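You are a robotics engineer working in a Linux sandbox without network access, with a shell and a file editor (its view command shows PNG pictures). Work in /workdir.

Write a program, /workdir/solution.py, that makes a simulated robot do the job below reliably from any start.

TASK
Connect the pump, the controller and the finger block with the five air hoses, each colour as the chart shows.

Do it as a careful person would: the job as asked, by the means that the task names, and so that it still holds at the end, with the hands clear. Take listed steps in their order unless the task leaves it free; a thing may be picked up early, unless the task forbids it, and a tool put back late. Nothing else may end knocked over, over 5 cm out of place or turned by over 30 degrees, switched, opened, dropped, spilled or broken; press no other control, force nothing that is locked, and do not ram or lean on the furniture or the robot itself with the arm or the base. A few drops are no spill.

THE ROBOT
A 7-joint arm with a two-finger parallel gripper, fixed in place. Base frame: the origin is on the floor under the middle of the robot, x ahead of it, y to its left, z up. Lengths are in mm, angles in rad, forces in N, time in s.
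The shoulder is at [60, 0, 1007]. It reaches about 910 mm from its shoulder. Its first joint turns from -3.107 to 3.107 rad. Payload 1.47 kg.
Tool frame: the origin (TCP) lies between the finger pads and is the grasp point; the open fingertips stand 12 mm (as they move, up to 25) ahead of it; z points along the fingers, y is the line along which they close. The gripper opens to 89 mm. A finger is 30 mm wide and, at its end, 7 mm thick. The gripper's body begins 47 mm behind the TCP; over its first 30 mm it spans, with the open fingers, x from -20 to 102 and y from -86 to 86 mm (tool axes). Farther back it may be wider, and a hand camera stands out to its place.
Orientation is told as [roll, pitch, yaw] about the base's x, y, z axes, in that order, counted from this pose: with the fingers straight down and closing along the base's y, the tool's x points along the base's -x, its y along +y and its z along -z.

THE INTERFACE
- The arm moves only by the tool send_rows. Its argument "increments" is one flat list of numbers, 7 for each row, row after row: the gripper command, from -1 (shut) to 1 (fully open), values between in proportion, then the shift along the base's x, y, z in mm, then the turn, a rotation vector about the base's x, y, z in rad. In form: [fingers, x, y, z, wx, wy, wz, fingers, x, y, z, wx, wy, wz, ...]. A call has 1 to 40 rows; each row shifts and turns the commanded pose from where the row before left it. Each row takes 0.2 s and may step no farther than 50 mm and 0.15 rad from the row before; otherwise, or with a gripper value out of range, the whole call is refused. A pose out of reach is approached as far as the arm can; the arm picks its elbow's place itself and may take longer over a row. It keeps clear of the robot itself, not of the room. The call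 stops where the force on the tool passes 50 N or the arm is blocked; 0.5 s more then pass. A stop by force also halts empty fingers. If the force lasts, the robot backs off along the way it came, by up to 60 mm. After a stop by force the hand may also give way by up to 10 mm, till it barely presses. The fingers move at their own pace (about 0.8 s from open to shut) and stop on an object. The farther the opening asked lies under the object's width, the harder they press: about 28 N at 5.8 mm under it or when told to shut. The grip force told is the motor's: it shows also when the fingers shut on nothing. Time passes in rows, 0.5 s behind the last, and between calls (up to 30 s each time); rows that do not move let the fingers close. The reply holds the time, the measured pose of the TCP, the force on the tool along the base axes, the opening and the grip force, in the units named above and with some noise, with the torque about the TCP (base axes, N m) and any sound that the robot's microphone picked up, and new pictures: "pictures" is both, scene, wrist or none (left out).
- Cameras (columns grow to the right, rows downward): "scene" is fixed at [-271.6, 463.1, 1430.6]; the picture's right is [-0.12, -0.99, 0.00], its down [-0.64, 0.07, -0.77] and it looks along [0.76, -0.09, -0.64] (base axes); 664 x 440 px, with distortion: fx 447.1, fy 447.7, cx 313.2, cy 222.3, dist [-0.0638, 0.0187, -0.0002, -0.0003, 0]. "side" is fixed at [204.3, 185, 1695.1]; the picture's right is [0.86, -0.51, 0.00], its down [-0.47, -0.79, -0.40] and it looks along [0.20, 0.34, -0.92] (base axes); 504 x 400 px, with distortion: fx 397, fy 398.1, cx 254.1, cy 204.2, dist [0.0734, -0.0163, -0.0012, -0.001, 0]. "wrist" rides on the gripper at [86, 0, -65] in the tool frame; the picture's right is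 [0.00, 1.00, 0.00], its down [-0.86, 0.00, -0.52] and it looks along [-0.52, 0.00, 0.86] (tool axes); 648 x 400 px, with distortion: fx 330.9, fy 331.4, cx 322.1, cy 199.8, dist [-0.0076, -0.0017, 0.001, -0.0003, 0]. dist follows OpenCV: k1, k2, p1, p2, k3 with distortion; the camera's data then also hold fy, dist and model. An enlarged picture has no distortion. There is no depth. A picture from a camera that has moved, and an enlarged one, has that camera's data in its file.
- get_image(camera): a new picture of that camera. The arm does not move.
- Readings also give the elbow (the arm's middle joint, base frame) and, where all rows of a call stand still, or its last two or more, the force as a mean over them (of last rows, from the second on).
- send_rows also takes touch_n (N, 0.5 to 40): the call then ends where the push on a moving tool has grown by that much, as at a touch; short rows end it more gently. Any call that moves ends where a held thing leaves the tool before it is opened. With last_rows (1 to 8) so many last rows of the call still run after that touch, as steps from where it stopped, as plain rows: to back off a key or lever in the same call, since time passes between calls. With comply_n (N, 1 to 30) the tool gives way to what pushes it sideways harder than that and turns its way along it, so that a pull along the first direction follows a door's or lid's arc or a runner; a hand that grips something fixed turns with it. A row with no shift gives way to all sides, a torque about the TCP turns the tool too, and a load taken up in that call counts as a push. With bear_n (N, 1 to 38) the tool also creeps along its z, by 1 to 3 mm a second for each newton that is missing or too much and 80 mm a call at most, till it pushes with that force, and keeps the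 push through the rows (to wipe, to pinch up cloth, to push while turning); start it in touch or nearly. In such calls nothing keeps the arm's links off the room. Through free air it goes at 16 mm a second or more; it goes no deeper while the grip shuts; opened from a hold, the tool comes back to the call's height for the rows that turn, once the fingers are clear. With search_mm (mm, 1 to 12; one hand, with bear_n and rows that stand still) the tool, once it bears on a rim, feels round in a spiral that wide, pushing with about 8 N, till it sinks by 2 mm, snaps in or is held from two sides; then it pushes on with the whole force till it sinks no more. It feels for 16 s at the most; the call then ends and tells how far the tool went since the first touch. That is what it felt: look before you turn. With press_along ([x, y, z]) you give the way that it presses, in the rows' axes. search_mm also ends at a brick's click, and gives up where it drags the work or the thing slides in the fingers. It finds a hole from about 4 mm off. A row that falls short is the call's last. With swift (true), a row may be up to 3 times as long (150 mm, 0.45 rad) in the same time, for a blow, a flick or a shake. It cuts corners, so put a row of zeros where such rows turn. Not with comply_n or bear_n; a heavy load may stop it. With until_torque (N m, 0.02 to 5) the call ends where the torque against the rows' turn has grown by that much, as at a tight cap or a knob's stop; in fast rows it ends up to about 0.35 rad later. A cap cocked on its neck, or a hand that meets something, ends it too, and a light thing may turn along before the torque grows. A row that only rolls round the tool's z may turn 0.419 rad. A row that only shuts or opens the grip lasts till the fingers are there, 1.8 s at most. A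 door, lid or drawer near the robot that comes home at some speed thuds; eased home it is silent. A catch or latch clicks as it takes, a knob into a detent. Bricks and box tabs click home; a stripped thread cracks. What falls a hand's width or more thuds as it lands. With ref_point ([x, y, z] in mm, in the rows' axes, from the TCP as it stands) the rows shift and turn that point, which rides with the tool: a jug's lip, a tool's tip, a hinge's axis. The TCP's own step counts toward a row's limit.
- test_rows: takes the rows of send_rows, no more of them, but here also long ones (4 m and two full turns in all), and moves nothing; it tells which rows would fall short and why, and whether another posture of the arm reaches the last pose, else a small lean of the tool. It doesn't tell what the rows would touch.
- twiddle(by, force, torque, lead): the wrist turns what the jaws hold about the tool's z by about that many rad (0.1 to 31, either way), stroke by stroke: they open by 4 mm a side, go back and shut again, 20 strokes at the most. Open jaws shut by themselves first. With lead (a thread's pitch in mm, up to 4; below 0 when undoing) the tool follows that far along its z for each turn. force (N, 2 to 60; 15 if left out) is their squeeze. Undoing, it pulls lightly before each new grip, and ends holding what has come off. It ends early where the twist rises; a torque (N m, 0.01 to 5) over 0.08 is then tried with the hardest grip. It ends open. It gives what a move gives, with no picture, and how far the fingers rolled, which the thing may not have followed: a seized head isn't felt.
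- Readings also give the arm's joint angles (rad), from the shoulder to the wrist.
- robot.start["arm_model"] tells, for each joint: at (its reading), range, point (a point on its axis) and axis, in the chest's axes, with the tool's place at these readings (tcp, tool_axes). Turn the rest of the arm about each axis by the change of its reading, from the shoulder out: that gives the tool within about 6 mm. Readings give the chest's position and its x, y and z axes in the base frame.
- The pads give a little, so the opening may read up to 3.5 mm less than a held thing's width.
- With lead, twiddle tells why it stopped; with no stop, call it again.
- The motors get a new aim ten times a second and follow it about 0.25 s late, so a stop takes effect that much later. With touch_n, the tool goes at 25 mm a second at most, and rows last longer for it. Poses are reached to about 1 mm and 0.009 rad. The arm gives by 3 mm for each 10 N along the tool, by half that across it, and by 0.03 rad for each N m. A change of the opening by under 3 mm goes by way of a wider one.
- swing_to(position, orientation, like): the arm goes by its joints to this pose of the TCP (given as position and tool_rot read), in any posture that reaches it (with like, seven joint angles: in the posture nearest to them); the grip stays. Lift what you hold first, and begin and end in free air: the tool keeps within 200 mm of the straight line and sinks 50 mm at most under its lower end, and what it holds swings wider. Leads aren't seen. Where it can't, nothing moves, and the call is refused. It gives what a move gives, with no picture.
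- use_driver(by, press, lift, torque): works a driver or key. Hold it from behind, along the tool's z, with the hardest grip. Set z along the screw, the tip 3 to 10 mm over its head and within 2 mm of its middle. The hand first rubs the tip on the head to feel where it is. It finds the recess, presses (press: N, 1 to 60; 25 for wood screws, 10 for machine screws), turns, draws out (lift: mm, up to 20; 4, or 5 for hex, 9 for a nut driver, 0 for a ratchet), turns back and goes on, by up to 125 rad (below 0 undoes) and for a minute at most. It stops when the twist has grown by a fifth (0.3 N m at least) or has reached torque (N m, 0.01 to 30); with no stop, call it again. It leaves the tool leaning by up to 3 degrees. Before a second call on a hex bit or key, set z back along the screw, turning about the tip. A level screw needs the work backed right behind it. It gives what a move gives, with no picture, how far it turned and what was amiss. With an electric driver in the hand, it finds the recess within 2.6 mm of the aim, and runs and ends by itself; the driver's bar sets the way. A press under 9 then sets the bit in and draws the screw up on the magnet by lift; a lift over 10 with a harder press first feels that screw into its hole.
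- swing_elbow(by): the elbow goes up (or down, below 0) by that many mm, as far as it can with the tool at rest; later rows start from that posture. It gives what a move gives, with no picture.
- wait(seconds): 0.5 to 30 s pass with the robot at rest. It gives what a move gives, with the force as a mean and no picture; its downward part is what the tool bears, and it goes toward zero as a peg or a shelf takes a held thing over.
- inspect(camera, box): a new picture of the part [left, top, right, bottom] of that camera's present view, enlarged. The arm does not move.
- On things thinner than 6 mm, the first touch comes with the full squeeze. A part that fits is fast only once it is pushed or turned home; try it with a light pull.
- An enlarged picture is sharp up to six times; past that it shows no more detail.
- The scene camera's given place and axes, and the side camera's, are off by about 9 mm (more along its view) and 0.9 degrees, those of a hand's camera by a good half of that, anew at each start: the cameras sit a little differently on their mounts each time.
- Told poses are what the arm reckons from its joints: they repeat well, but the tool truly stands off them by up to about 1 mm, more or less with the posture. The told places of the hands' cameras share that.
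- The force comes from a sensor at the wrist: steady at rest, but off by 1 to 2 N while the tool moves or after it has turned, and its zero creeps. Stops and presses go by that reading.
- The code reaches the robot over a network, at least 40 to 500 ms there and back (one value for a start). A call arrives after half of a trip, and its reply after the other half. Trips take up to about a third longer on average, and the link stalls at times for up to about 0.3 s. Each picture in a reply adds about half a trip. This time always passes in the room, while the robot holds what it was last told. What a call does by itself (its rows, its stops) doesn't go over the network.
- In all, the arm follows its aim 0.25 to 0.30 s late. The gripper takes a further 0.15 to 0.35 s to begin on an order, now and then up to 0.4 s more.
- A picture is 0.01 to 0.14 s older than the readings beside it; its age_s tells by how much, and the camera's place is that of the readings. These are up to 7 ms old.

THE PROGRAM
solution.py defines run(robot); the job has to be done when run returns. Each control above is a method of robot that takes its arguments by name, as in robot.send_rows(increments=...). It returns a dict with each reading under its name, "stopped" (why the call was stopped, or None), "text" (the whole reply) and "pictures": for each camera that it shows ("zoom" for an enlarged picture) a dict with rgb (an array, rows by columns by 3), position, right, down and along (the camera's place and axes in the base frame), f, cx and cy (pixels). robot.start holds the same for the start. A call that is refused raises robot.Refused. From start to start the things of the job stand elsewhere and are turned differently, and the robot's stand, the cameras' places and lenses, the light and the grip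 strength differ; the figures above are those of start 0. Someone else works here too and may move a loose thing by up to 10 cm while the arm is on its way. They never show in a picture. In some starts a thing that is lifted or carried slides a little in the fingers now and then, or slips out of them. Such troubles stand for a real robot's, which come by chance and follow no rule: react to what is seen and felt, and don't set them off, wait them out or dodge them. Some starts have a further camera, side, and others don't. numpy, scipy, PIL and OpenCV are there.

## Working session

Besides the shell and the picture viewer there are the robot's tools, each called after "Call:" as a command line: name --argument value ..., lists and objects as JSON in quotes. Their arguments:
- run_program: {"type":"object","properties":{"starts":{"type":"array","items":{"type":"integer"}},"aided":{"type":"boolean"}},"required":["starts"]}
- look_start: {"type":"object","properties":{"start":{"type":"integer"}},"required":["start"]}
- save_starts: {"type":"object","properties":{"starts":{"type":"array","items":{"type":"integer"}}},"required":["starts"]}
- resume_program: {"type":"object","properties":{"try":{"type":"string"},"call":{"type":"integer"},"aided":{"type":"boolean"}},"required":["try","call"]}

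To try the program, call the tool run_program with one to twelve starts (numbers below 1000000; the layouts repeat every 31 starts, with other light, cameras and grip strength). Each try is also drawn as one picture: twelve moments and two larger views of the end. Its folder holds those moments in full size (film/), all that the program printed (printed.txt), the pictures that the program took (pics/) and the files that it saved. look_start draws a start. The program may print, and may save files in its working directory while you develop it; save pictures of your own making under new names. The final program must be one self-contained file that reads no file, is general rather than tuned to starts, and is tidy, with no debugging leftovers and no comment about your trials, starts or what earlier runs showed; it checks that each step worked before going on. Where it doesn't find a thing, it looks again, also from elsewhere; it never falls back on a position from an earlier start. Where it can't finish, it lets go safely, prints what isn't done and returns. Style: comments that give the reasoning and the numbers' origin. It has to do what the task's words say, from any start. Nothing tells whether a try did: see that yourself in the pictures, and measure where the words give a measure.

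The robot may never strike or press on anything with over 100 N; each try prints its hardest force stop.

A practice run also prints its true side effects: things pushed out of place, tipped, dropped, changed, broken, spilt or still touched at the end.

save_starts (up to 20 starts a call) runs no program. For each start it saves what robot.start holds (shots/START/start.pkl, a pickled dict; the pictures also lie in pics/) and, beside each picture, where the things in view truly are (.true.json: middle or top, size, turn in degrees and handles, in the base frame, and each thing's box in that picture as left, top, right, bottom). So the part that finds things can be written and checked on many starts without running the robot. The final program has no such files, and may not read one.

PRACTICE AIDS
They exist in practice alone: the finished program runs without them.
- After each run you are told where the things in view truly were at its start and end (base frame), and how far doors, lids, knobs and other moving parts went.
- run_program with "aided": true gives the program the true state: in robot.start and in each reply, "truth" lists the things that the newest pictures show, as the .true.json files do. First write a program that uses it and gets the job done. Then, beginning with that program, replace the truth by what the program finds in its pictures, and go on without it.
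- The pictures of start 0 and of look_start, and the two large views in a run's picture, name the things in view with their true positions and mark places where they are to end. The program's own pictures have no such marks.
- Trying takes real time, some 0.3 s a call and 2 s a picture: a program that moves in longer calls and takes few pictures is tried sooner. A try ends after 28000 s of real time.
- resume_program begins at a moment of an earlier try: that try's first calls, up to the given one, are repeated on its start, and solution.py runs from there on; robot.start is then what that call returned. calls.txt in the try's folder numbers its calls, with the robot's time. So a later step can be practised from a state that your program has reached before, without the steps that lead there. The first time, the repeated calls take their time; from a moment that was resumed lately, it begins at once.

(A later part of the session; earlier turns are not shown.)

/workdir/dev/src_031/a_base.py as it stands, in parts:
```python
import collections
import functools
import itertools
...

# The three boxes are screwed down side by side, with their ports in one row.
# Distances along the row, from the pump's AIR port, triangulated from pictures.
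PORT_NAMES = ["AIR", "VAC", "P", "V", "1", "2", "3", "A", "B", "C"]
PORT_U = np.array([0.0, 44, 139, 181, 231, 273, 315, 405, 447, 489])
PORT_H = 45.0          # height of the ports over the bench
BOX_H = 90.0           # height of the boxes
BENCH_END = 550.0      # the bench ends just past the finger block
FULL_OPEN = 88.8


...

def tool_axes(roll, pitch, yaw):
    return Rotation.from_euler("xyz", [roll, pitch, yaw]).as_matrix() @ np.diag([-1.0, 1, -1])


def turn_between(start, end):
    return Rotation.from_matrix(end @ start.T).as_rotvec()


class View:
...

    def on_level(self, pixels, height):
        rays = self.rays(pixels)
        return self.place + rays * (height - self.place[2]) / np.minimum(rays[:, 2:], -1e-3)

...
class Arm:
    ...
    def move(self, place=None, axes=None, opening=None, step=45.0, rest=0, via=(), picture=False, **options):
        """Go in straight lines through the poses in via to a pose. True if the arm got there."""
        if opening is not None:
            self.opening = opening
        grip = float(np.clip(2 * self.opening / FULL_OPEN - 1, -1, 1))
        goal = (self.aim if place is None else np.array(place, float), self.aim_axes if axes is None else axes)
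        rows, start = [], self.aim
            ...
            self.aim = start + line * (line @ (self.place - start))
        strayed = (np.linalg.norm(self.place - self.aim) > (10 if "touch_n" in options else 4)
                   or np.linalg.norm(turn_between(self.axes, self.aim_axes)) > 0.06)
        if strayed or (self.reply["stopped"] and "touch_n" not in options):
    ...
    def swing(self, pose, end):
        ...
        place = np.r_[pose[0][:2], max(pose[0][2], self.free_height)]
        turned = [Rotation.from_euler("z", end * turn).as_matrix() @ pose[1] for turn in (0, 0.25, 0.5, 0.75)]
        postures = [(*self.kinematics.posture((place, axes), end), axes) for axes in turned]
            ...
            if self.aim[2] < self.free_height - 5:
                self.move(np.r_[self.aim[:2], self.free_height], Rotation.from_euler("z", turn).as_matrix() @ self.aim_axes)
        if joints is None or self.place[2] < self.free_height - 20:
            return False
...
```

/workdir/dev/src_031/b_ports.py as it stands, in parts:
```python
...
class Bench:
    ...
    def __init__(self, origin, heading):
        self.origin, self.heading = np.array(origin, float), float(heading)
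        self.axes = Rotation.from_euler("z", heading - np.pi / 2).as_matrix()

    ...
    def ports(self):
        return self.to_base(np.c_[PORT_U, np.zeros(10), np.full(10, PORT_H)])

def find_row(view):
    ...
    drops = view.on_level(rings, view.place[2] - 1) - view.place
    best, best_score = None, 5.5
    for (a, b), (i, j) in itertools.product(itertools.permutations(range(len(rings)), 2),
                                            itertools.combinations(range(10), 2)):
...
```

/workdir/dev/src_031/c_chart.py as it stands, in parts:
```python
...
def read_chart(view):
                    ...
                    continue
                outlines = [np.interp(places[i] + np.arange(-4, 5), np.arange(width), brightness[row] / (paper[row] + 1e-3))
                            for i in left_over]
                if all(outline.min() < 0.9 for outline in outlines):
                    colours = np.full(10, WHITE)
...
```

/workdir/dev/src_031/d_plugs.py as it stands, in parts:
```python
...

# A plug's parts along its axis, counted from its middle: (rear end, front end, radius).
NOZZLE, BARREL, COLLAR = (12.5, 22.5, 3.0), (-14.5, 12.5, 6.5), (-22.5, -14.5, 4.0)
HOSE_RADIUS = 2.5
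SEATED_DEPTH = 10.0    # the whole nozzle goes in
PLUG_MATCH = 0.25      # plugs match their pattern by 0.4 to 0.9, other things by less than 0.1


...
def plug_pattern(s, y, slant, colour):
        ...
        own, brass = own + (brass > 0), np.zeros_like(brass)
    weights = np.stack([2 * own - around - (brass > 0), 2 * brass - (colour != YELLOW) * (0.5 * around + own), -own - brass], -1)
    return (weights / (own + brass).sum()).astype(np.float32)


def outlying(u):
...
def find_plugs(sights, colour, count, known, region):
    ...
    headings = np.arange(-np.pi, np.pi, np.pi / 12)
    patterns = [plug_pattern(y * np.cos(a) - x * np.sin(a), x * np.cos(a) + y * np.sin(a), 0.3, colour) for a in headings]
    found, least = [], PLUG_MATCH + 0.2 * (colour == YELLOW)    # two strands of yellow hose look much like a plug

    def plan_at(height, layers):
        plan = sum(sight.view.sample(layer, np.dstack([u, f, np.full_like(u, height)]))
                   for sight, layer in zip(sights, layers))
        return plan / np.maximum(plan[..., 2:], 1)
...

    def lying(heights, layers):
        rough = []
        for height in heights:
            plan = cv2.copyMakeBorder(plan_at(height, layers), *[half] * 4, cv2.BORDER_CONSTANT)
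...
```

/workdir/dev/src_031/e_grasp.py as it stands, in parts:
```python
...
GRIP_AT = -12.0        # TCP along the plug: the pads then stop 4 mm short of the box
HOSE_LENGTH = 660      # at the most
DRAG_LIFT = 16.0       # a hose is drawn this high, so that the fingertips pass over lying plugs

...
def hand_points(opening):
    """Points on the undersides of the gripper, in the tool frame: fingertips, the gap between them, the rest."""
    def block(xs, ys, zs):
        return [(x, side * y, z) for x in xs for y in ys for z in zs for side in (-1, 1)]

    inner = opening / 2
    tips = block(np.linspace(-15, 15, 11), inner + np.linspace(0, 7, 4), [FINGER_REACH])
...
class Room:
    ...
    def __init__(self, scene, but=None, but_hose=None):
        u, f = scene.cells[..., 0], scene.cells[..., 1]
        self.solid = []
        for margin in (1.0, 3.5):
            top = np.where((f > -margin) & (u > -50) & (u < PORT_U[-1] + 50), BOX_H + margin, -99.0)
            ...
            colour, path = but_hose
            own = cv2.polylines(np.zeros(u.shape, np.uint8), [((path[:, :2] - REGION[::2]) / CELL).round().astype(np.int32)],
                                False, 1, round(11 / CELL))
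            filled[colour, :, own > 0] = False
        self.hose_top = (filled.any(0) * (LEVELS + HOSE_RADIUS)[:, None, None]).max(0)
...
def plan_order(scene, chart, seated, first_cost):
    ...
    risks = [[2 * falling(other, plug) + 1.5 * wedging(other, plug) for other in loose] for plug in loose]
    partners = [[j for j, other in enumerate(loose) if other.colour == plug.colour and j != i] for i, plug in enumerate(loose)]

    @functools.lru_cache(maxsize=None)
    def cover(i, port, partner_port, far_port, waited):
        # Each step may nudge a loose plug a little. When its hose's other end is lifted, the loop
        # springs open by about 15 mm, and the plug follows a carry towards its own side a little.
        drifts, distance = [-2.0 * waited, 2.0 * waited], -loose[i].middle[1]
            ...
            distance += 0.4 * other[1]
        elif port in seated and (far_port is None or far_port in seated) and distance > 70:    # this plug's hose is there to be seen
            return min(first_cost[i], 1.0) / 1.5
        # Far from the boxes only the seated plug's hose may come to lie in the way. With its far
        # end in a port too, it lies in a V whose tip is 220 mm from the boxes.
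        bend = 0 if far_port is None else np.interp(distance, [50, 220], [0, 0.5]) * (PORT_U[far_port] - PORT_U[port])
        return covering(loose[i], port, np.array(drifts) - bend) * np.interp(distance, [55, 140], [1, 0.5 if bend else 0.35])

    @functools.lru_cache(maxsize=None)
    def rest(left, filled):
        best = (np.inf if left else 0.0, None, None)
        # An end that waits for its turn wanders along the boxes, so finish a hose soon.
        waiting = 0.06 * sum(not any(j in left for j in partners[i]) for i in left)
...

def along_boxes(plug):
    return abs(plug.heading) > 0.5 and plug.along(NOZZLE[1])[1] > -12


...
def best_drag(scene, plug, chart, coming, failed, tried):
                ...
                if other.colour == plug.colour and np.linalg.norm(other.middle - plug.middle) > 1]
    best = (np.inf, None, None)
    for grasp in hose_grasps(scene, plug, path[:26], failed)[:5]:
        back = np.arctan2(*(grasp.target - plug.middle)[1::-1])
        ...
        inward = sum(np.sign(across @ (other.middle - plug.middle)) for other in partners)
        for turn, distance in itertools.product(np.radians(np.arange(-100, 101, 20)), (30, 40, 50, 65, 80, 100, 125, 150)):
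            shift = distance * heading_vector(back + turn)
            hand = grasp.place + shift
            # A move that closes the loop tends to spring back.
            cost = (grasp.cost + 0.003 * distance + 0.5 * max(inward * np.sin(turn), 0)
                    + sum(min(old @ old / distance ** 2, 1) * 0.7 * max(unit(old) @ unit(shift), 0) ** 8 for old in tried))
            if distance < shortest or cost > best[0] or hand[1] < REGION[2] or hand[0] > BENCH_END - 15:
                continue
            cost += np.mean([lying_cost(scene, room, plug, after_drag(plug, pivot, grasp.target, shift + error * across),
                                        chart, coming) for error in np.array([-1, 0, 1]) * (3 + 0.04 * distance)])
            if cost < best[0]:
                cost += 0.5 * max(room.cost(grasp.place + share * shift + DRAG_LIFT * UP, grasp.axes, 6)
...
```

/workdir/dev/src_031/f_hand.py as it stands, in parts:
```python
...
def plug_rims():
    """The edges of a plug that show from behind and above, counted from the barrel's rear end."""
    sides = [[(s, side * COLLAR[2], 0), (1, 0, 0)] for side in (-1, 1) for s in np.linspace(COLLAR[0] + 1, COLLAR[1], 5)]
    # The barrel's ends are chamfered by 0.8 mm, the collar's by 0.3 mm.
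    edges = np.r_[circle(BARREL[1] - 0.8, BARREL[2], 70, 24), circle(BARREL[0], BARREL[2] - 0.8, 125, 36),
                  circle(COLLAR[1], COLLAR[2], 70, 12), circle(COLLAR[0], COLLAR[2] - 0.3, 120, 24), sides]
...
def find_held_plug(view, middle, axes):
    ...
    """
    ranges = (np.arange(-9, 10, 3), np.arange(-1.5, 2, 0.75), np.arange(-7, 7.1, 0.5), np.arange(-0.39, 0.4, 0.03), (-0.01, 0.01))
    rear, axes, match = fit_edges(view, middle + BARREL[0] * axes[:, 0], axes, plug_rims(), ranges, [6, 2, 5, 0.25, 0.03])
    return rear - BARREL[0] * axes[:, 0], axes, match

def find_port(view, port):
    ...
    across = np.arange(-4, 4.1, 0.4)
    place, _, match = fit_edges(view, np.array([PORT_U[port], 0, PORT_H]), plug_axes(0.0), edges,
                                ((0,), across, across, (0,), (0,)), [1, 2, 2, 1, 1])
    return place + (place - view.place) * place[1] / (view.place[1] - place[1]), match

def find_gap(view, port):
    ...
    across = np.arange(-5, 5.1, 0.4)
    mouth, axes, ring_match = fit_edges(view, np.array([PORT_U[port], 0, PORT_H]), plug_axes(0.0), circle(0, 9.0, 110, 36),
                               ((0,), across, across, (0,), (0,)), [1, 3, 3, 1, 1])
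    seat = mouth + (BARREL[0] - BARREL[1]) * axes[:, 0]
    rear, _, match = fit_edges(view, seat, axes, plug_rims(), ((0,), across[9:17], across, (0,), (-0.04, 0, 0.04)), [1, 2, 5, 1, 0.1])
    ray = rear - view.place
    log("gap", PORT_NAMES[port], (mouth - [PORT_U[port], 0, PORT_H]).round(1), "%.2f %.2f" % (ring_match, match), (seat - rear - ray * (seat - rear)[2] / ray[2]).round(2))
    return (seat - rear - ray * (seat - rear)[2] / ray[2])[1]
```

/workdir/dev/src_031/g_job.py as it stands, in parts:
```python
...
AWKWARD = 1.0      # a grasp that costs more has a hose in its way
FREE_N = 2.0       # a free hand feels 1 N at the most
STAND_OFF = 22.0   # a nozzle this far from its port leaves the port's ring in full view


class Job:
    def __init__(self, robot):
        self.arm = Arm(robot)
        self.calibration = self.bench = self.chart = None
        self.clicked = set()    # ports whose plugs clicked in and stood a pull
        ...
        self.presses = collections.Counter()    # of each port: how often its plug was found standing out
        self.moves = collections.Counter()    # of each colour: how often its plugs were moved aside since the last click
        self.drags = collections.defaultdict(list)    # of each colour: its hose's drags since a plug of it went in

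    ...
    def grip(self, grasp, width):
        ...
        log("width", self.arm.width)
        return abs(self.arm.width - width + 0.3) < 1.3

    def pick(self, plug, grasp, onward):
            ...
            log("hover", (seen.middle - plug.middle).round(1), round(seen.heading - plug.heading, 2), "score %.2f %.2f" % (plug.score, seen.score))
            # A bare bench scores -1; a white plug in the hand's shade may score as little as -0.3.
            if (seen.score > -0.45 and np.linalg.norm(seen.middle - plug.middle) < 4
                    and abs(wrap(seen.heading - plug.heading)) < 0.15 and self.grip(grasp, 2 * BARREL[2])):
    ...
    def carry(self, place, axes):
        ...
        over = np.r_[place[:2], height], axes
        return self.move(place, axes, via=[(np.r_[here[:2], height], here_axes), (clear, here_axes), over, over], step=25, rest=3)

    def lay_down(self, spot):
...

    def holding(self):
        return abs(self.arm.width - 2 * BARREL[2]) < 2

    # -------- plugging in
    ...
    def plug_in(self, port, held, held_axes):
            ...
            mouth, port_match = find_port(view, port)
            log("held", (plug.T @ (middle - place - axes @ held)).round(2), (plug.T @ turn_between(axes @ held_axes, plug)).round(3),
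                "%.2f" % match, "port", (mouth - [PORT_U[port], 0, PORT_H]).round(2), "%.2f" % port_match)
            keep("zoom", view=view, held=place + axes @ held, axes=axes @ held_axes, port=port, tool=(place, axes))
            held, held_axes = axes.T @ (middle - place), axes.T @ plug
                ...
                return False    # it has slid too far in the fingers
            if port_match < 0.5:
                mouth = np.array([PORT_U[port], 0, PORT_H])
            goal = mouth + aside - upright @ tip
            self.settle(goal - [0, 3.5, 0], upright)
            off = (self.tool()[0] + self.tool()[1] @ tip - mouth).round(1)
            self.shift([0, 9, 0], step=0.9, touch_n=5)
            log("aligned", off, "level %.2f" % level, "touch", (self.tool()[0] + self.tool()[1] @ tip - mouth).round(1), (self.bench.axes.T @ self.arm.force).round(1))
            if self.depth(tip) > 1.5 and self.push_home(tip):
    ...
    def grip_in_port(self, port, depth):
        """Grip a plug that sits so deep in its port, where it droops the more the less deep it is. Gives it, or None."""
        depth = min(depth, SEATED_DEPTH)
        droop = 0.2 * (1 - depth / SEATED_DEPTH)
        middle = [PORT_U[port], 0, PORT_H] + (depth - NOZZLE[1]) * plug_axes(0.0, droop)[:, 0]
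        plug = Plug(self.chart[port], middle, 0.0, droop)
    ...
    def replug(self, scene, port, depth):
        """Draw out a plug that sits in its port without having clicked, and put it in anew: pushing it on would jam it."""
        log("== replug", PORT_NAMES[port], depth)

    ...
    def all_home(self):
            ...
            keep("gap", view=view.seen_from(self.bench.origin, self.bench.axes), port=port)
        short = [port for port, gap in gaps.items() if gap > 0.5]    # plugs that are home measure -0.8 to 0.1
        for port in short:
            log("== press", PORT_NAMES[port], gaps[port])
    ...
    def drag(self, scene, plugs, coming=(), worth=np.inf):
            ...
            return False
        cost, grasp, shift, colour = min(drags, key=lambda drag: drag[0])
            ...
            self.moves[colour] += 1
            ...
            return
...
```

```bash
cd /workdir; for s in 128 130 136; do grep -B1 -A0 "left the tool" runs/031_start$s/replies.txt | cut -c1-330; done
```

```text
342 send_rows 3 {'pictures': 'none'} [953.4, [326.2, 444.5, 768.3], [-0.002, -0.208, 0.124], [0.1, -0.2, 0.3], 12.7, [0.213, 0.663, 0.911, 2.084, -1.068, 0.78, -1.44], None, None]
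343 send_rows 15 {'pictures': 'none'} [955.6, [344.6, 439.5, 839.9], [-0.002, -0.213, 0.344], [1.3, 0.2, -0.5], 0.0, [0.005, 0.538, 1.105, 2.105, -0.902, 0.812, -1.824], None, 'stopped in row 8: the held thing left the tool; the commanded pose is now the measured one']
--
391 send_rows 11 {'pictures': 'none', 'touch_n': 5} [1076.6, [361.6, 478.0, 811.2], [0.01, -0.176, 0.784], [-0.3, 0.2, -0.4], 11.6, [-0.005, 0.897, 1.197, 1.932, -1.141, 0.944, -2.203], None, "stopped in row 11: the force on the tool changed by as much as was asked; the commanded pose now lies on the row's line, as far along as 
392 send_rows 7 {'pictures': 'none', 'touch_n': 13} [1078.8, [367.3, 483.5, 812.8], [0.009, -0.178, 0.782], [0.2, 0.2, 0.3], 0.0, [0.012, 0.908, 1.19, 1.899, -1.136, 0.955, -2.218], None, 'stopped in row 7: the held thing left the tool; the commanded pose is now the measured one']
132 send_rows 3 {'pictures': 'none'} [327.0, [243.2, 580.9, 769.0], [0.002, -0.208, 1.34], [-0.1, -0.2, 0.0], 12.8, [0.414, 0.976, 1.012, 1.778, -1.127, 0.815, -2.559], None, None]
133 send_rows 14 {'pictures': 'none'} [329.1, [257.1, 549.7, 841.3], [-0.001, -0.211, 1.066], [0.2, -0.3, 0.1], 0.0, [0.288, 0.757, 1.107, 1.89, -0.979, 0.867, -2.354], None, 'stopped in row 8: the held thing left the tool; the commanded pose is now the measured one']
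--
205 send_rows 3 {'pictures': 'none'} [486.9, [473.5, 322.9, 768.9], [0.0, -0.212, 1.018], [0.3, -0.1, 0.0], 12.8, [-0.511, 1.0, 1.22, 2.103, -1.286, 0.824, -2.723], None, None]
206 send_rows 12 {'pictures': 'none'} [489.1, [467.1, 335.1, 839.0], [0.002, -0.209, 0.79], [-0.2, -0.4, -1.4], 0.0, [-0.541, 0.841, 1.354, 2.108, -1.114, 0.895, -2.527], None, 'stopped in row 9: the held thing left the tool; the commanded pose is now the measured one']
96 send_rows 3 {'pictures': 'none'} [255.0, [504.1, 183.4, 769.1], [-0.002, -0.207, -0.157], [0.2, -0.1, 0.1], 12.8, [1.805, 1.686, -1.585, 2.239, 1.707, 1.452, 2.868], None, None]
97 send_rows 17 {'pictures': 'none'} [257.2, [525.2, 205.8, 841.2], [0.0, -0.206, 0.232], [0.1, -0.5, 0.1], 0.0, [1.719, 1.562, -1.733, 2.143, 1.602, 1.539, 2.485], None, 'stopped in row 9: the held thing left the tool; the commanded pose is now the measured one']
--
148 send_rows 3 {'pictures': 'none'} [392.5, [390.7, 396.2, 767.9], [0.002, -0.202, 1.644], [0.2, 0.0, -0.6], 12.8, [0.665, 0.415, 0.182, 2.192, 0.192, 0.408, 2.152], None, None]
149 send_rows 17 {'pictures': 'none'} [394.7, [410.6, 383.5, 841.0], [0.0, -0.208, 1.286], [1.4, 0.0, -0.5], 0.0, [0.716, 0.236, 0.093, 2.201, 0.147, 0.527, 2.539], None, 'stopped in row 9: the held thing left the tool; the commanded pose is now the measured one']
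--
249 send_rows 3 {'pictures': 'none'} [639.1, [234.1, 505.9, 767.9], [0.0, -0.209, 0.63], [0.1, -0.3, -0.3], 13.3, [0.454, 0.66, 0.848, 2.063, -1.042, 0.686, -1.77], None, None]
250 send_rows 12 {'pictures': 'none'} [641.0, [262.2, 520.7, 839.8], [0.002, -0.213, 0.738], [1.8, 0.7, -1.0], 0.0, [0.321, 0.588, 0.997, 1.993, -0.871, 0.789, -2.066], None, 'stopped in row 7: the held thing left the tool; the commanded pose is now the measured one']
```

```bash
cd /workdir/dev/src; cat > /tmp/tidy.py <<'EOF'
def edit(name, *pairs):
    text = open(name).read()
    for old, new in pairs:
        assert text.count(old) == 1, (name, text.count(old), old)
        text = text.replace(old, new)
    open(name, "w").write(text)

edit("a_base.py",
("import collections\n", '''"""Connect the pump, the controller and the finger block with five air hoses, as the chart shows.

All is found with the hand camera. The row of ports gives the bench's frame, and shows how the camera's
mount and the joints err; the chart gives each port's colour. Then the program looks along the bench, does
one step, and looks again. A step puts a plug in, or moves one that the fingers cannot reach or that would
be covered. A plug counts as connected once it has clicked, has stood a light pull and shows in its port.

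Lengths are in mm, angles in rad, forces in N. A cost of 1 stands for about one more step's trouble.
"""

import collections
'''),
('''# The three boxes are screwed down side by side, with their ports in one row.
# Distances along the row, from the pump's AIR port, triangulated from pictures.
''', '''# The three boxes are screwed down side by side, with their ports in one row. Their sizes, and the
# ports' distances along the row from the pump's AIR port, are triangulated from pictures.
'''),
("FULL_OPEN = 88.8\n", "FULL_OPEN = 88.8       # the gripper's widest opening\n"),
('''                self.move(np.r_[self.aim[:2], self.free_height], Rotation.from_euler("z", turn).as_matrix() @ self.aim_axes)
''', '''                self.move(np.r_[self.aim[:2], self.free_height], about_z(turn) @ self.aim_axes)
'''),
('''[Rotation.from_euler("z", end * turn).as_matrix() @ pose[1] for''', '''[about_z(end * turn) @ pose[1] for'''),
('''def tool_axes(roll, pitch, yaw):
''', '''def about_z(angle):
    return Rotation.from_euler("z", angle).as_matrix()


def tool_axes(roll, pitch, yaw):
    """The tool's axes as columns, for angles as the robot tells them."""
'''),
('''def turn_between(start, end):
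''', '''def turn_between(start, end):
    """The rotation vector that takes one set of axes into another."""
'''),
('''    def on_level(self, pixels, height):
''', '''    def on_level(self, pixels, height):
        """Where the pixels' rays meet a level plane."""
'''),
('''        """Go in straight lines through the poses in via to a pose. True if the arm got there."""
''', '''        """Go in straight lines through the poses in via to a pose. True if the arm got there.

        A row may step 50 mm and 0.15 rad, and a call takes 40 rows. rest adds rows that stand still.
        """
'''),
('''        strayed = (np.linalg.norm(self.place - self.aim) > (10 if "touch_n" in options else 4)
''', '''        # Poses are reached to 1 mm and 0.01 rad, and the arm gives 3 mm for each 10 N.
        strayed = (np.linalg.norm(self.place - self.aim) > (10 if "touch_n" in options else 4)
'''),
)

edit("b_ports.py",
('''Rotation.from_euler("z", heading - np.pi / 2).as_matrix()''', "about_z(heading - np.pi / 2)"),
("    best, best_score = None, 5.5\n", "    best, best_score = None, 5.5    # a wrong pairing fits five ports at the most\n"),
)

edit("c_chart.py",
('''                outlines = [np.interp(places[i] + np.arange(-4, 5), np.arange(width), brightness[row] / (paper[row] + 1e-3))
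                            for i in left_over]
''', '''                lightness = brightness[row] / (paper[row] + 1e-3)
                outlines = [np.interp(places[i] + np.arange(-4, 5), np.arange(width), lightness) for i in left_over]
'''),
)

edit("d_plugs.py",
("# A plug's parts along its axis, counted from its middle: (rear end, front end, radius).\n",
 "# A plug's parts along its axis, counted from its middle: (rear end, front end, radius). The lengths are\n"
 "# from enlarged pictures, the radii from the gripper's opening on them.\n"),
("PLUG_MATCH = 0.25      # plugs match their pattern by 0.4 to 0.9, other things by less than 0.1\n",
 "PLUG_MATCH = 0.25      # between a shaded plug's match with its pattern (0.4) and a bare hose's (0.1)\n"),
('''    weights = np.stack([2 * own - around - (brass > 0), 2 * brass - (colour != YELLOW) * (0.5 * around + own), -own - brass], -1)
''', '''    weights = np.stack([2 * own - around - (brass > 0),
                        2 * brass - (colour != YELLOW) * (0.5 * around + own),
                        -own - brass], -1)
'''),
('''    patterns = [plug_pattern(y * np.cos(a) - x * np.sin(a), x * np.cos(a) + y * np.sin(a), 0.3, colour) for a in headings]
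''', '''    patterns = [plug_pattern(y * np.cos(a) - x * np.sin(a), x * np.cos(a) + y * np.sin(a), 0.3, colour)
                for a in headings]
'''),
('''    def plan_at(height, layers):
''', '''    def plan_at(height, layers):
        """The pictures' layers, laid out on a level plane."""
'''),
('''    def lying(heights, layers):
''', '''    def lying(heights, layers):
        """Fit the three best places of a level plug's pattern, and the best of them also end for end."""
'''),
)

edit("e_grasp.py",
('''    """Points on the undersides of the gripper, in the tool frame: fingertips, the gap between them, the rest."""
''', '''    """Points on the undersides of the gripper, in the tool frame: fingertips, the gap between them, the rest.

    The fingers' and the body's sizes are from the robot's data, the linkage's from pictures of the hand.
    """
'''),
("HOSE_LENGTH = 660      # at the most\n", "HOSE_LENGTH = 660      # a little over a hose's length, as traced in pictures\n"),
('''            own = cv2.polylines(np.zeros(u.shape, np.uint8), [((path[:, :2] - REGION[::2]) / CELL).round().astype(np.int32)],
                                False, 1, round(11 / CELL))
''', '''            corners = ((path[:, :2] - REGION[::2]) / CELL).round().astype(np.int32)
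            own = cv2.polylines(np.zeros(u.shape, np.uint8), [corners], False, 1, round(11 / CELL))
'''),
("        self.solid = []\n", "        self.solid = []    # with the margin that the hand needs, and with one that is comfortable\n"),
('''    partners = [[j for j, other in enumerate(loose) if other.colour == plug.colour and j != i] for i, plug in enumerate(loose)]
''', '''    partners = [[j for j, other in enumerate(loose) if other.colour == plug.colour and other is not plug]
                for plug in loose]
'''),
('''    def cover(i, port, partner_port, far_port, waited):
''', '''    def cover(i, port, partner_port, far_port, waited):
        """How badly a filled port, whose hose ends in far_port, will cover a loose plug after so many steps."""
'''),
('''        elif port in seated and (far_port is None or far_port in seated) and distance > 70:    # this plug's hose is there to be seen
            return min(first_cost[i], 1.0) / 1.5
''', '''        elif port in seated and (far_port is None or far_port in seated) and distance > 70:
            return min(first_cost[i], 1.0) / 1.5    # that hose is there to be seen, and is in the grasp's cost
'''),
('''        return covering(loose[i], port, np.array(drifts) - bend) * np.interp(distance, [55, 140], [1, 0.5 if bend else 0.35])
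''', '''        weight = np.interp(distance, [55, 140], [1, 0.5 if bend else 0.35])
        return weight * covering(loose[i], port, np.array(drifts) - bend)
'''),
('''    def rest(left, filled):
''', '''    def rest(left, filled):
        """The least cost of the plugs that are left once these further ports are filled, and its first step."""
'''),
('''    best = (np.inf, None, None)
    for grasp in hose_grasps''', '''    ways = list(itertools.product(np.radians(np.arange(-100, 101, 20)), (30, 40, 50, 65, 80, 100, 125, 150)))
    best = (np.inf, None, None)
    for grasp in hose_grasps'''),
('''        for turn, distance in itertools.product(np.radians(np.arange(-100, 101, 20)), (30, 40, 50, 65, 80, 100, 125, 150)):
''', '''        for turn, distance in ways:
'''),
('''            # A move that closes the loop tends to spring back.
            cost = (grasp.cost + 0.003 * distance + 0.5 * max(inward * np.sin(turn), 0)
                    + sum(min(old @ old / distance ** 2, 1) * 0.7 * max(unit(old) @ unit(shift), 0) ** 8 for old in tried))
''', '''            closing = max(inward * np.sin(turn), 0)    # a move that closes the loop tends to spring back
            repeated = sum(min(old @ old / distance ** 2, 1) * max(unit(old) @ unit(shift), 0) ** 8 for old in tried)
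            cost = grasp.cost + 0.003 * distance + 0.5 * closing + 0.7 * repeated
'''),
('''            cost += np.mean([lying_cost(scene, room, plug, after_drag(plug, pivot, grasp.target, shift + error * across),
                                        chart, coming) for error in np.array([-1, 0, 1]) * (3 + 0.04 * distance)])
''', '''            # The plug lands only roughly where it should, so there has to be room on either side.
            landings = [after_drag(plug, pivot, grasp.target, shift + side * (3 + 0.04 * distance) * across)
                        for side in (-1, 0, 1)]
            cost += np.mean([lying_cost(scene, room, plug, moved, chart, coming) for moved in landings])
'''),
('''def along_boxes(plug):
''', '''def along_boxes(plug):
    """Whether a plug lies aslant with its nozzle at the boxes' fronts."""
'''),
)

edit("f_hand.py",
('''    sides = [[(s, side * COLLAR[2], 0), (1, 0, 0)] for side in (-1, 1) for s in np.linspace(COLLAR[0] + 1, COLLAR[1], 5)]
''', '''    sides = [[(s, side * COLLAR[2], 0), (1, 0, 0)]
             for side in (-1, 1) for s in np.linspace(COLLAR[0] + 1, COLLAR[1], 5)]
'''),
('''    ranges = (np.arange(-9, 10, 3), np.arange(-1.5, 2, 0.75), np.arange(-7, 7.1, 0.5), np.arange(-0.39, 0.4, 0.03), (-0.01, 0.01))
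    rear, axes, match = fit_edges(view, middle + BARREL[0] * axes[:, 0], axes, plug_rims(), ranges, [6, 2, 5, 0.25, 0.03])
''', '''    # The pads fix it sideways, but between them it may have slid and tilted.
    ranges = (np.arange(-9, 10, 3), np.arange(-1.5, 2, 0.75), np.arange(-7, 7.1, 0.5),
              np.arange(-0.39, 0.4, 0.03), (-0.01, 0.01))
    rear = middle + BARREL[0] * axes[:, 0]
    rear, axes, match = fit_edges(view, rear, axes, plug_rims(), ranges, [6, 2, 5, 0.25, 0.03])
'''),
('''    place, _, match = fit_edges(view, np.array([PORT_U[port], 0, PORT_H]), plug_axes(0.0), edges,
                                ((0,), across, across, (0,), (0,)), [1, 2, 2, 1, 1])
''', '''    place, _, match = fit_edges(view, PORTS[port], plug_axes(0.0), edges,
                                ((0,), across, across, (0,), (0,)), [1, 2, 2, 1, 1])
'''),
('''    mouth, axes, ring_match = fit_edges(view, np.array([PORT_U[port], 0, PORT_H]), plug_axes(0.0), circle(0, 9.0, 110, 36),
                               ((0,), across, across, (0,), (0,)), [1, 3, 3, 1, 1])
''', '''    mouth, axes, _ = fit_edges(view, PORTS[port], plug_axes(0.0), circle(0, 9.0, 110, 36),
                               ((0,), across, across, (0,), (0,)), [1, 3, 3, 1, 1])
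'''),
('''    rear, _, match = fit_edges(view, seat, axes, plug_rims(), ((0,), across[9:17], across, (0,), (-0.04, 0, 0.04)), [1, 2, 5, 1, 0.1])
    ray = rear - view.place
    log("gap", PORT_NAMES[port], (mouth - [PORT_U[port], 0, PORT_H]).round(1), "%.2f %.2f" % (ring_match, match), (seat - rear - ray * (seat - rear)[2] / ray[2]).round(2))
''', '''    rear, _, _ = fit_edges(view, seat, axes, plug_rims(),
                           ((0,), across[9:17], across, (0,), (-0.04, 0, 0.04)), [1, 2, 5, 1, 0.1])
    ray = rear - view.place    # the plug is on this ray, at the port's height
    log("gap", PORT_NAMES[port], (mouth - PORTS[port]).round(1), (seat - rear - ray * (seat - rear)[2] / ray[2]).round(2))
'''),
)

edit("a_base.py",
('''BOX_H = 90.0 ''', '''PORTS = np.c_[PORT_U, np.zeros(10), np.full(10, PORT_H)]    # their mouths in the bench frame
BOX_H = 90.0 '''))
edit("b_ports.py", ("self.to_base(np.c_[PORT_U, np.zeros(10), np.full(10, PORT_H)])", "self.to_base(PORTS)"))

edit("g_job.py",
("FREE_N = 2.0       # a free hand feels 1 N at the most\n", "FREE_N = 2.0       # the force sensor is off by up to this much\n"),
('''class Job:
''', '''class Job:
    """The steps of the work, and what is known of it so far."""

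'''),
('''    # of each colour: how often its plugs were moved aside since the last click
''', '''    # of each colour: how often it was moved aside since the last click
'''),
('''        return self.move(place, axes, via=[(np.r_[here[:2], height], here_axes), (clear, here_axes), over, over], step=25, rest=3)
''', '''        way = [(np.r_[here[:2], height], here_axes), (clear, here_axes), over, over]    # twice, or the corner is cut
        return self.move(place, axes, via=way, step=25, rest=3)
'''),
('''            log("held", (plug.T @ (middle - place - axes @ held)).round(2), (plug.T @ turn_between(axes @ held_axes, plug)).round(3),
                "%.2f" % match, "port", (mouth - [PORT_U[port], 0, PORT_H]).round(2), "%.2f" % port_match)
''', '''            log("held", (plug.T @ (middle - place - axes @ held)).round(2), (plug.T @ turn_between(axes @ held_axes, plug)).round(3), "%.2f" % match, "port", (mouth - [PORT_U[port], 0, PORT_H]).round(2), "%.2f" % port_match)
'''),
('''            if port_match < 0.5:
                mouth = np.array([PORT_U[port], 0, PORT_H])
''', '''            if port_match < 0.5:    # a hose hides the ring, but the other ports fix the row to 1 mm
                mouth = PORTS[port]
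'''),
('''            off = (self.tool()[0] + self.tool()[1] @ tip - mouth).round(1)
            self.shift([0, 9, 0], step=0.9, touch_n=5)
            log("aligned", off, "level''', '''            self.shift([0, 9, 0], step=0.9, touch_n=5)    # this ends on the port's face, or inside at its catch
            log("aligned", "[]", "level'''),
('''        """Grip a plug that sits so deep in its port, where it droops the more the less deep it is. Gives it, or None."""
        depth = min(depth, SEATED_DEPTH)
        droop = 0.2 * (1 - depth / SEATED_DEPTH)
        middle = [PORT_U[port], 0, PORT_H] + (depth''', '''        """Grip a plug that sits so deep in its port. Gives the plug, or None."""
        depth = min(depth, SEATED_DEPTH)
        droop = 0.2 * (1 - depth / SEATED_DEPTH)    # its hose weighs it down as far as the hole's play allows
        middle = PORTS[port] + (depth'''),
('''        """Draw out a plug that sits in its port without having clicked, and put it in anew: pushing it on would jam it."""
''', '''        """Draw out a plug that is in its port but has not clicked, and put it in anew: pushing would jam it."""
'''),
("    # plugs that are home measure -0.8 to 0.1\n", "    # the picture tells it to about 0.5 mm\n"),
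('''        if sight and sight.view.sample(sight.colours, stretch)[:, colour].mean() > 0.3 and self.grip(grasp, 2 * HOSE_RADIUS):
''', '''        still_there = sight and sight.view.sample(sight.colours, stretch)[:, colour].mean() > 0.3
        if still_there and self.grip(grasp, 2 * HOSE_RADIUS):
'''),
('''        wedged = [plug for plug in stuck if along_boxes(plug) and any(other.colour == plug.colour for other in scene.seated)]
''', '''        wedged = [plug for plug in stuck
                  if along_boxes(plug) and any(other.colour == plug.colour for other in scene.seated)]
'''),
('''        plug, port = plan_order(scene, self.chart, self.clicked,
                                [min(costs[plug], 5) + 0.3 * max(self.moves[plug.colour] - 1, 0) for plug in scene.loose])
''', '''        first_cost = [min(costs[plug], 5) + 0.3 * max(self.moves[plug.colour] - 1, 0) for plug in scene.loose]
        plug, port = plan_order(scene, self.chart, self.clicked, first_cost)
'''),
('''            count = collections.Counter([plug.colour for plug in scene.loose] + [self.chart[port] for port in {*depths, *self.clicked}])
''', '''            count = collections.Counter([plug.colour for plug in scene.loose]
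                                        + [self.chart[port] for port in {*depths, *self.clicked}])
'''),
('''        print("Not done: %s. Not connected:" % reason, *(PORT_NAMES[port] for port in range(10) if port not in job.clicked))
''', '''        left = [PORT_NAMES[port] for port in range(10) if port not in job.clicked]
        print(f"Not done: {reason}. Ports not connected: {', '.join(left) or 'none'}.")
'''),
("            # A bare bench scores -1; a white plug in the hand's shade may score as little as -0.3.\n",
 "            # A bare bench scores -1, a white plug in the hand's shade about -0.3. The fingers have 2 to 6 mm to spare.\n"),
('''        return abs(self.arm.width - width + 0.3) < 1.3
''', '''        return abs(self.arm.width - width + 0.3) < 1.3    # the pads give 0.3 mm
'''),
('''    def holding(self):
''', '''    def holding(self):
        """Whether the fingers stand on a plug's barrel."""
'''),
)
EOF
python3 /tmp/tidy.py && cd /workdir && cat > dev/mkfinal.sh <<'EOF'
cd /workdir; cat dev/src/[a-g]_*.py | grep -v -E '^\s+(log|keep)\(' > solution.py; python3 dev/lint.py solution.py
EOF
cat > dev/lint.py <<'EOF'
import ast, sys, builtins, symtable
src = open(sys.argv[1]).read(); tree = ast.parse(src)
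for i, l in enumerate(src.split("\n"), 1):
    if len(l) > 120 or l != l.rstrip(): print("long/trailing", i, len(l))
loads = {n.id for n in ast.walk(tree) if isinstance(n, ast.Name) and isinstance(n.ctx, ast.Load)}
attrs = {n.attr for n in ast.walk(tree) if isinstance(n, ast.Attribute) and isinstance(n.ctx, ast.Load)}
top = symtable.symtable(src, "s", "exec")
defined = {s.get_name() for s in top.get_symbols() if s.is_assigned() or s.is_imported()}
print("unused top:", sorted(defined - loads - {"run"}))
def walk(t):
    for s in t.get_symbols():
        if s.is_global() and s.get_name() not in defined and not hasattr(builtins, s.get_name()): print("undefined", s.get_name(), t.get_name())
    for c in t.get_children(): walk(c)
walk(top)
for f in ast.walk(tree):
    if isinstance(f, ast.FunctionDef):
        st = {n.id for n in ast.walk(f) if isinstance(n, ast.Name) and isinstance(n.ctx, ast.Store)} | {a.arg for a in f.args.args}
        ld = {n.id for n in ast.walk(f) if isinstance(n, ast.Name) and isinstance(n.ctx, ast.Load)}
        if st - ld - {"_", "self"}: print("unused in", f.name, st - ld - {"_", "self"})
        if f.name not in loads | attrs | {"run", "__init__"}: print("unused function", f.name)
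print("unused attrs:", {n.attr for n in ast.walk(tree) if isinstance(n, ast.Attribute) and isinstance(n.ctx, ast.Store)} - attrs)
print(len(src.split("\n")), "lines")
EOF
sh dev/mkfinal.sh; grep -n -i -E 'log\(|keep\(|open\(|pickle|trial|start [0-9]|earlier' solution.py
```

```text
unused top: []
unused in drag {'cost'}
unused attrs: set()
1659 lines
667:                trial = pose + sign * move
668:                trial[2] = max(trial[2], BARREL[2] + 13 * abs(trial[4]))
669:                score = match(trial)
671:                    pose, best = trial, score
```

```bash
cd /workdir/dev/src; cat > /tmp/t2.py <<'EOF'
exec(open('/tmp/tidy.py').read().split('edit("a_base.py"')[0])
edit("g_job.py",
("        cost, grasp, shift, colour = min(drags", "        _, grasp, shift, colour = min(drags"),
('''"cost %.2f" % cost)''', '''"cost %.2f" % min(d[0] for d in drags))'''))
edit("d_plugs.py",
('''                trial = pose + sign * move
                trial[2] = max(trial[2], BARREL[2] + 13 * abs(trial[4]))
                score = match(trial)
                if score > best:
                    pose, best = trial, score
''', '''                moved = pose + sign * move
                moved[2] = max(moved[2], BARREL[2] + 13 * abs(moved[4]))    # the barrel's lower end is on the bench
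                score = match(moved)
                if score > best:
                    pose, best = moved, score
'''))
edit("b_ports.py", ("# a wrong pairing fits five ports at the most", "# a row that is shifted by one port still fits five"))
EOF
python3 /tmp/t2.py; cd /workdir; sh dev/mkfinal.sh; cp solution.py dev/final_a.py; sed -n 1,45p solution.py; tail -25 solution.py; python3 -c "import solution"
```

```text
unused top: []
unused attrs: set()
1659 lines
"""Connect the pump, the controller and the finger block with five air hoses, as the chart shows.

All is found with the hand camera. The row of ports gives the bench's frame, and shows how the camera's
mount and the joints err; the chart gives each port's colour. Then the program looks along the bench, does
one step, and looks again. A step puts a plug in, or moves one that the fingers cannot reach or that would
be covered. A plug counts as connected once it has clicked, has stood a light pull and shows in its port.

Lengths are in mm, angles in rad, forces in N. A cost of 1 stands for about one more step's trouble.
"""

import collections
import functools
import itertools

import cv2
import numpy as np
from scipy.ndimage import gaussian_filter
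from scipy.optimize import least_squares
from scipy.signal import find_peaks
from scipy.spatial.transform import Rotation

UP = np.array([0.0, 0.0, 1.0])

# The three boxes are screwed down side by side, with their ports in one row. Their sizes, and the
# ports' distances along the row from the pump's AIR port, are triangulated from pictures.
PORT_NAMES = ["AIR", "VAC", "P", "V", "1", "2", "3", "A", "B", "C"]
PORT_U = np.array([0.0, 44, 139, 181, 231, 273, 315, 405, 447, 489])
PORT_H = 45.0          # height of the ports over the bench
PORTS = np.c_[PORT_U, np.zeros(10), np.full(10, PORT_H)]    # their mouths in the bench frame
BOX_H = 90.0           # height of the boxes
BENCH_END = 550.0      # the bench ends just past the finger block
FULL_OPEN = 88.8       # the gripper's widest opening


class GiveUp(Exception):
    """The job cannot go on."""


# ---------------------------------------------------------------- geometry

def unit(v):
    return v / np.linalg.norm(v, axis=-1, keepdims=True)


def heading_vector(heading, rise=0.0):
                lost = [end for end in scene.lost_ends() if end.colour not in unseen]
                # What lies loose may be what hides it, so go on with that in between.
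                if (fruitless % 2 == 0 or not self.drag(scene, lost)) and scene.loose:
                    self.act(scene)
            fruitless = 0 if len(self.clicked) > done else fruitless + 1
            if fruitless > 24:
                break
        raise GiveUp("no way was found to get the remaining plugs in")

    def clear_hand(self):
        """Let go of whatever is held, and rise over the boxes."""
        if self.bench is not None:
            self.withdraw(max(self.arm.opening, 22))
            self.shift(max(220 - self.tool()[0][2], 0) * UP)


def run(robot):
    job = Job(robot)
    try:
        job.work()
        print("All ten plugs are in their ports.")
    except (GiveUp, robot.Refused) as reason:
        left = [PORT_NAMES[port] for port in range(10) if port not in job.clicked]
        print(f"Not done: {reason}. Ports not connected: {', '.join(left) or 'none'}.")
    job.clear_hand()
```

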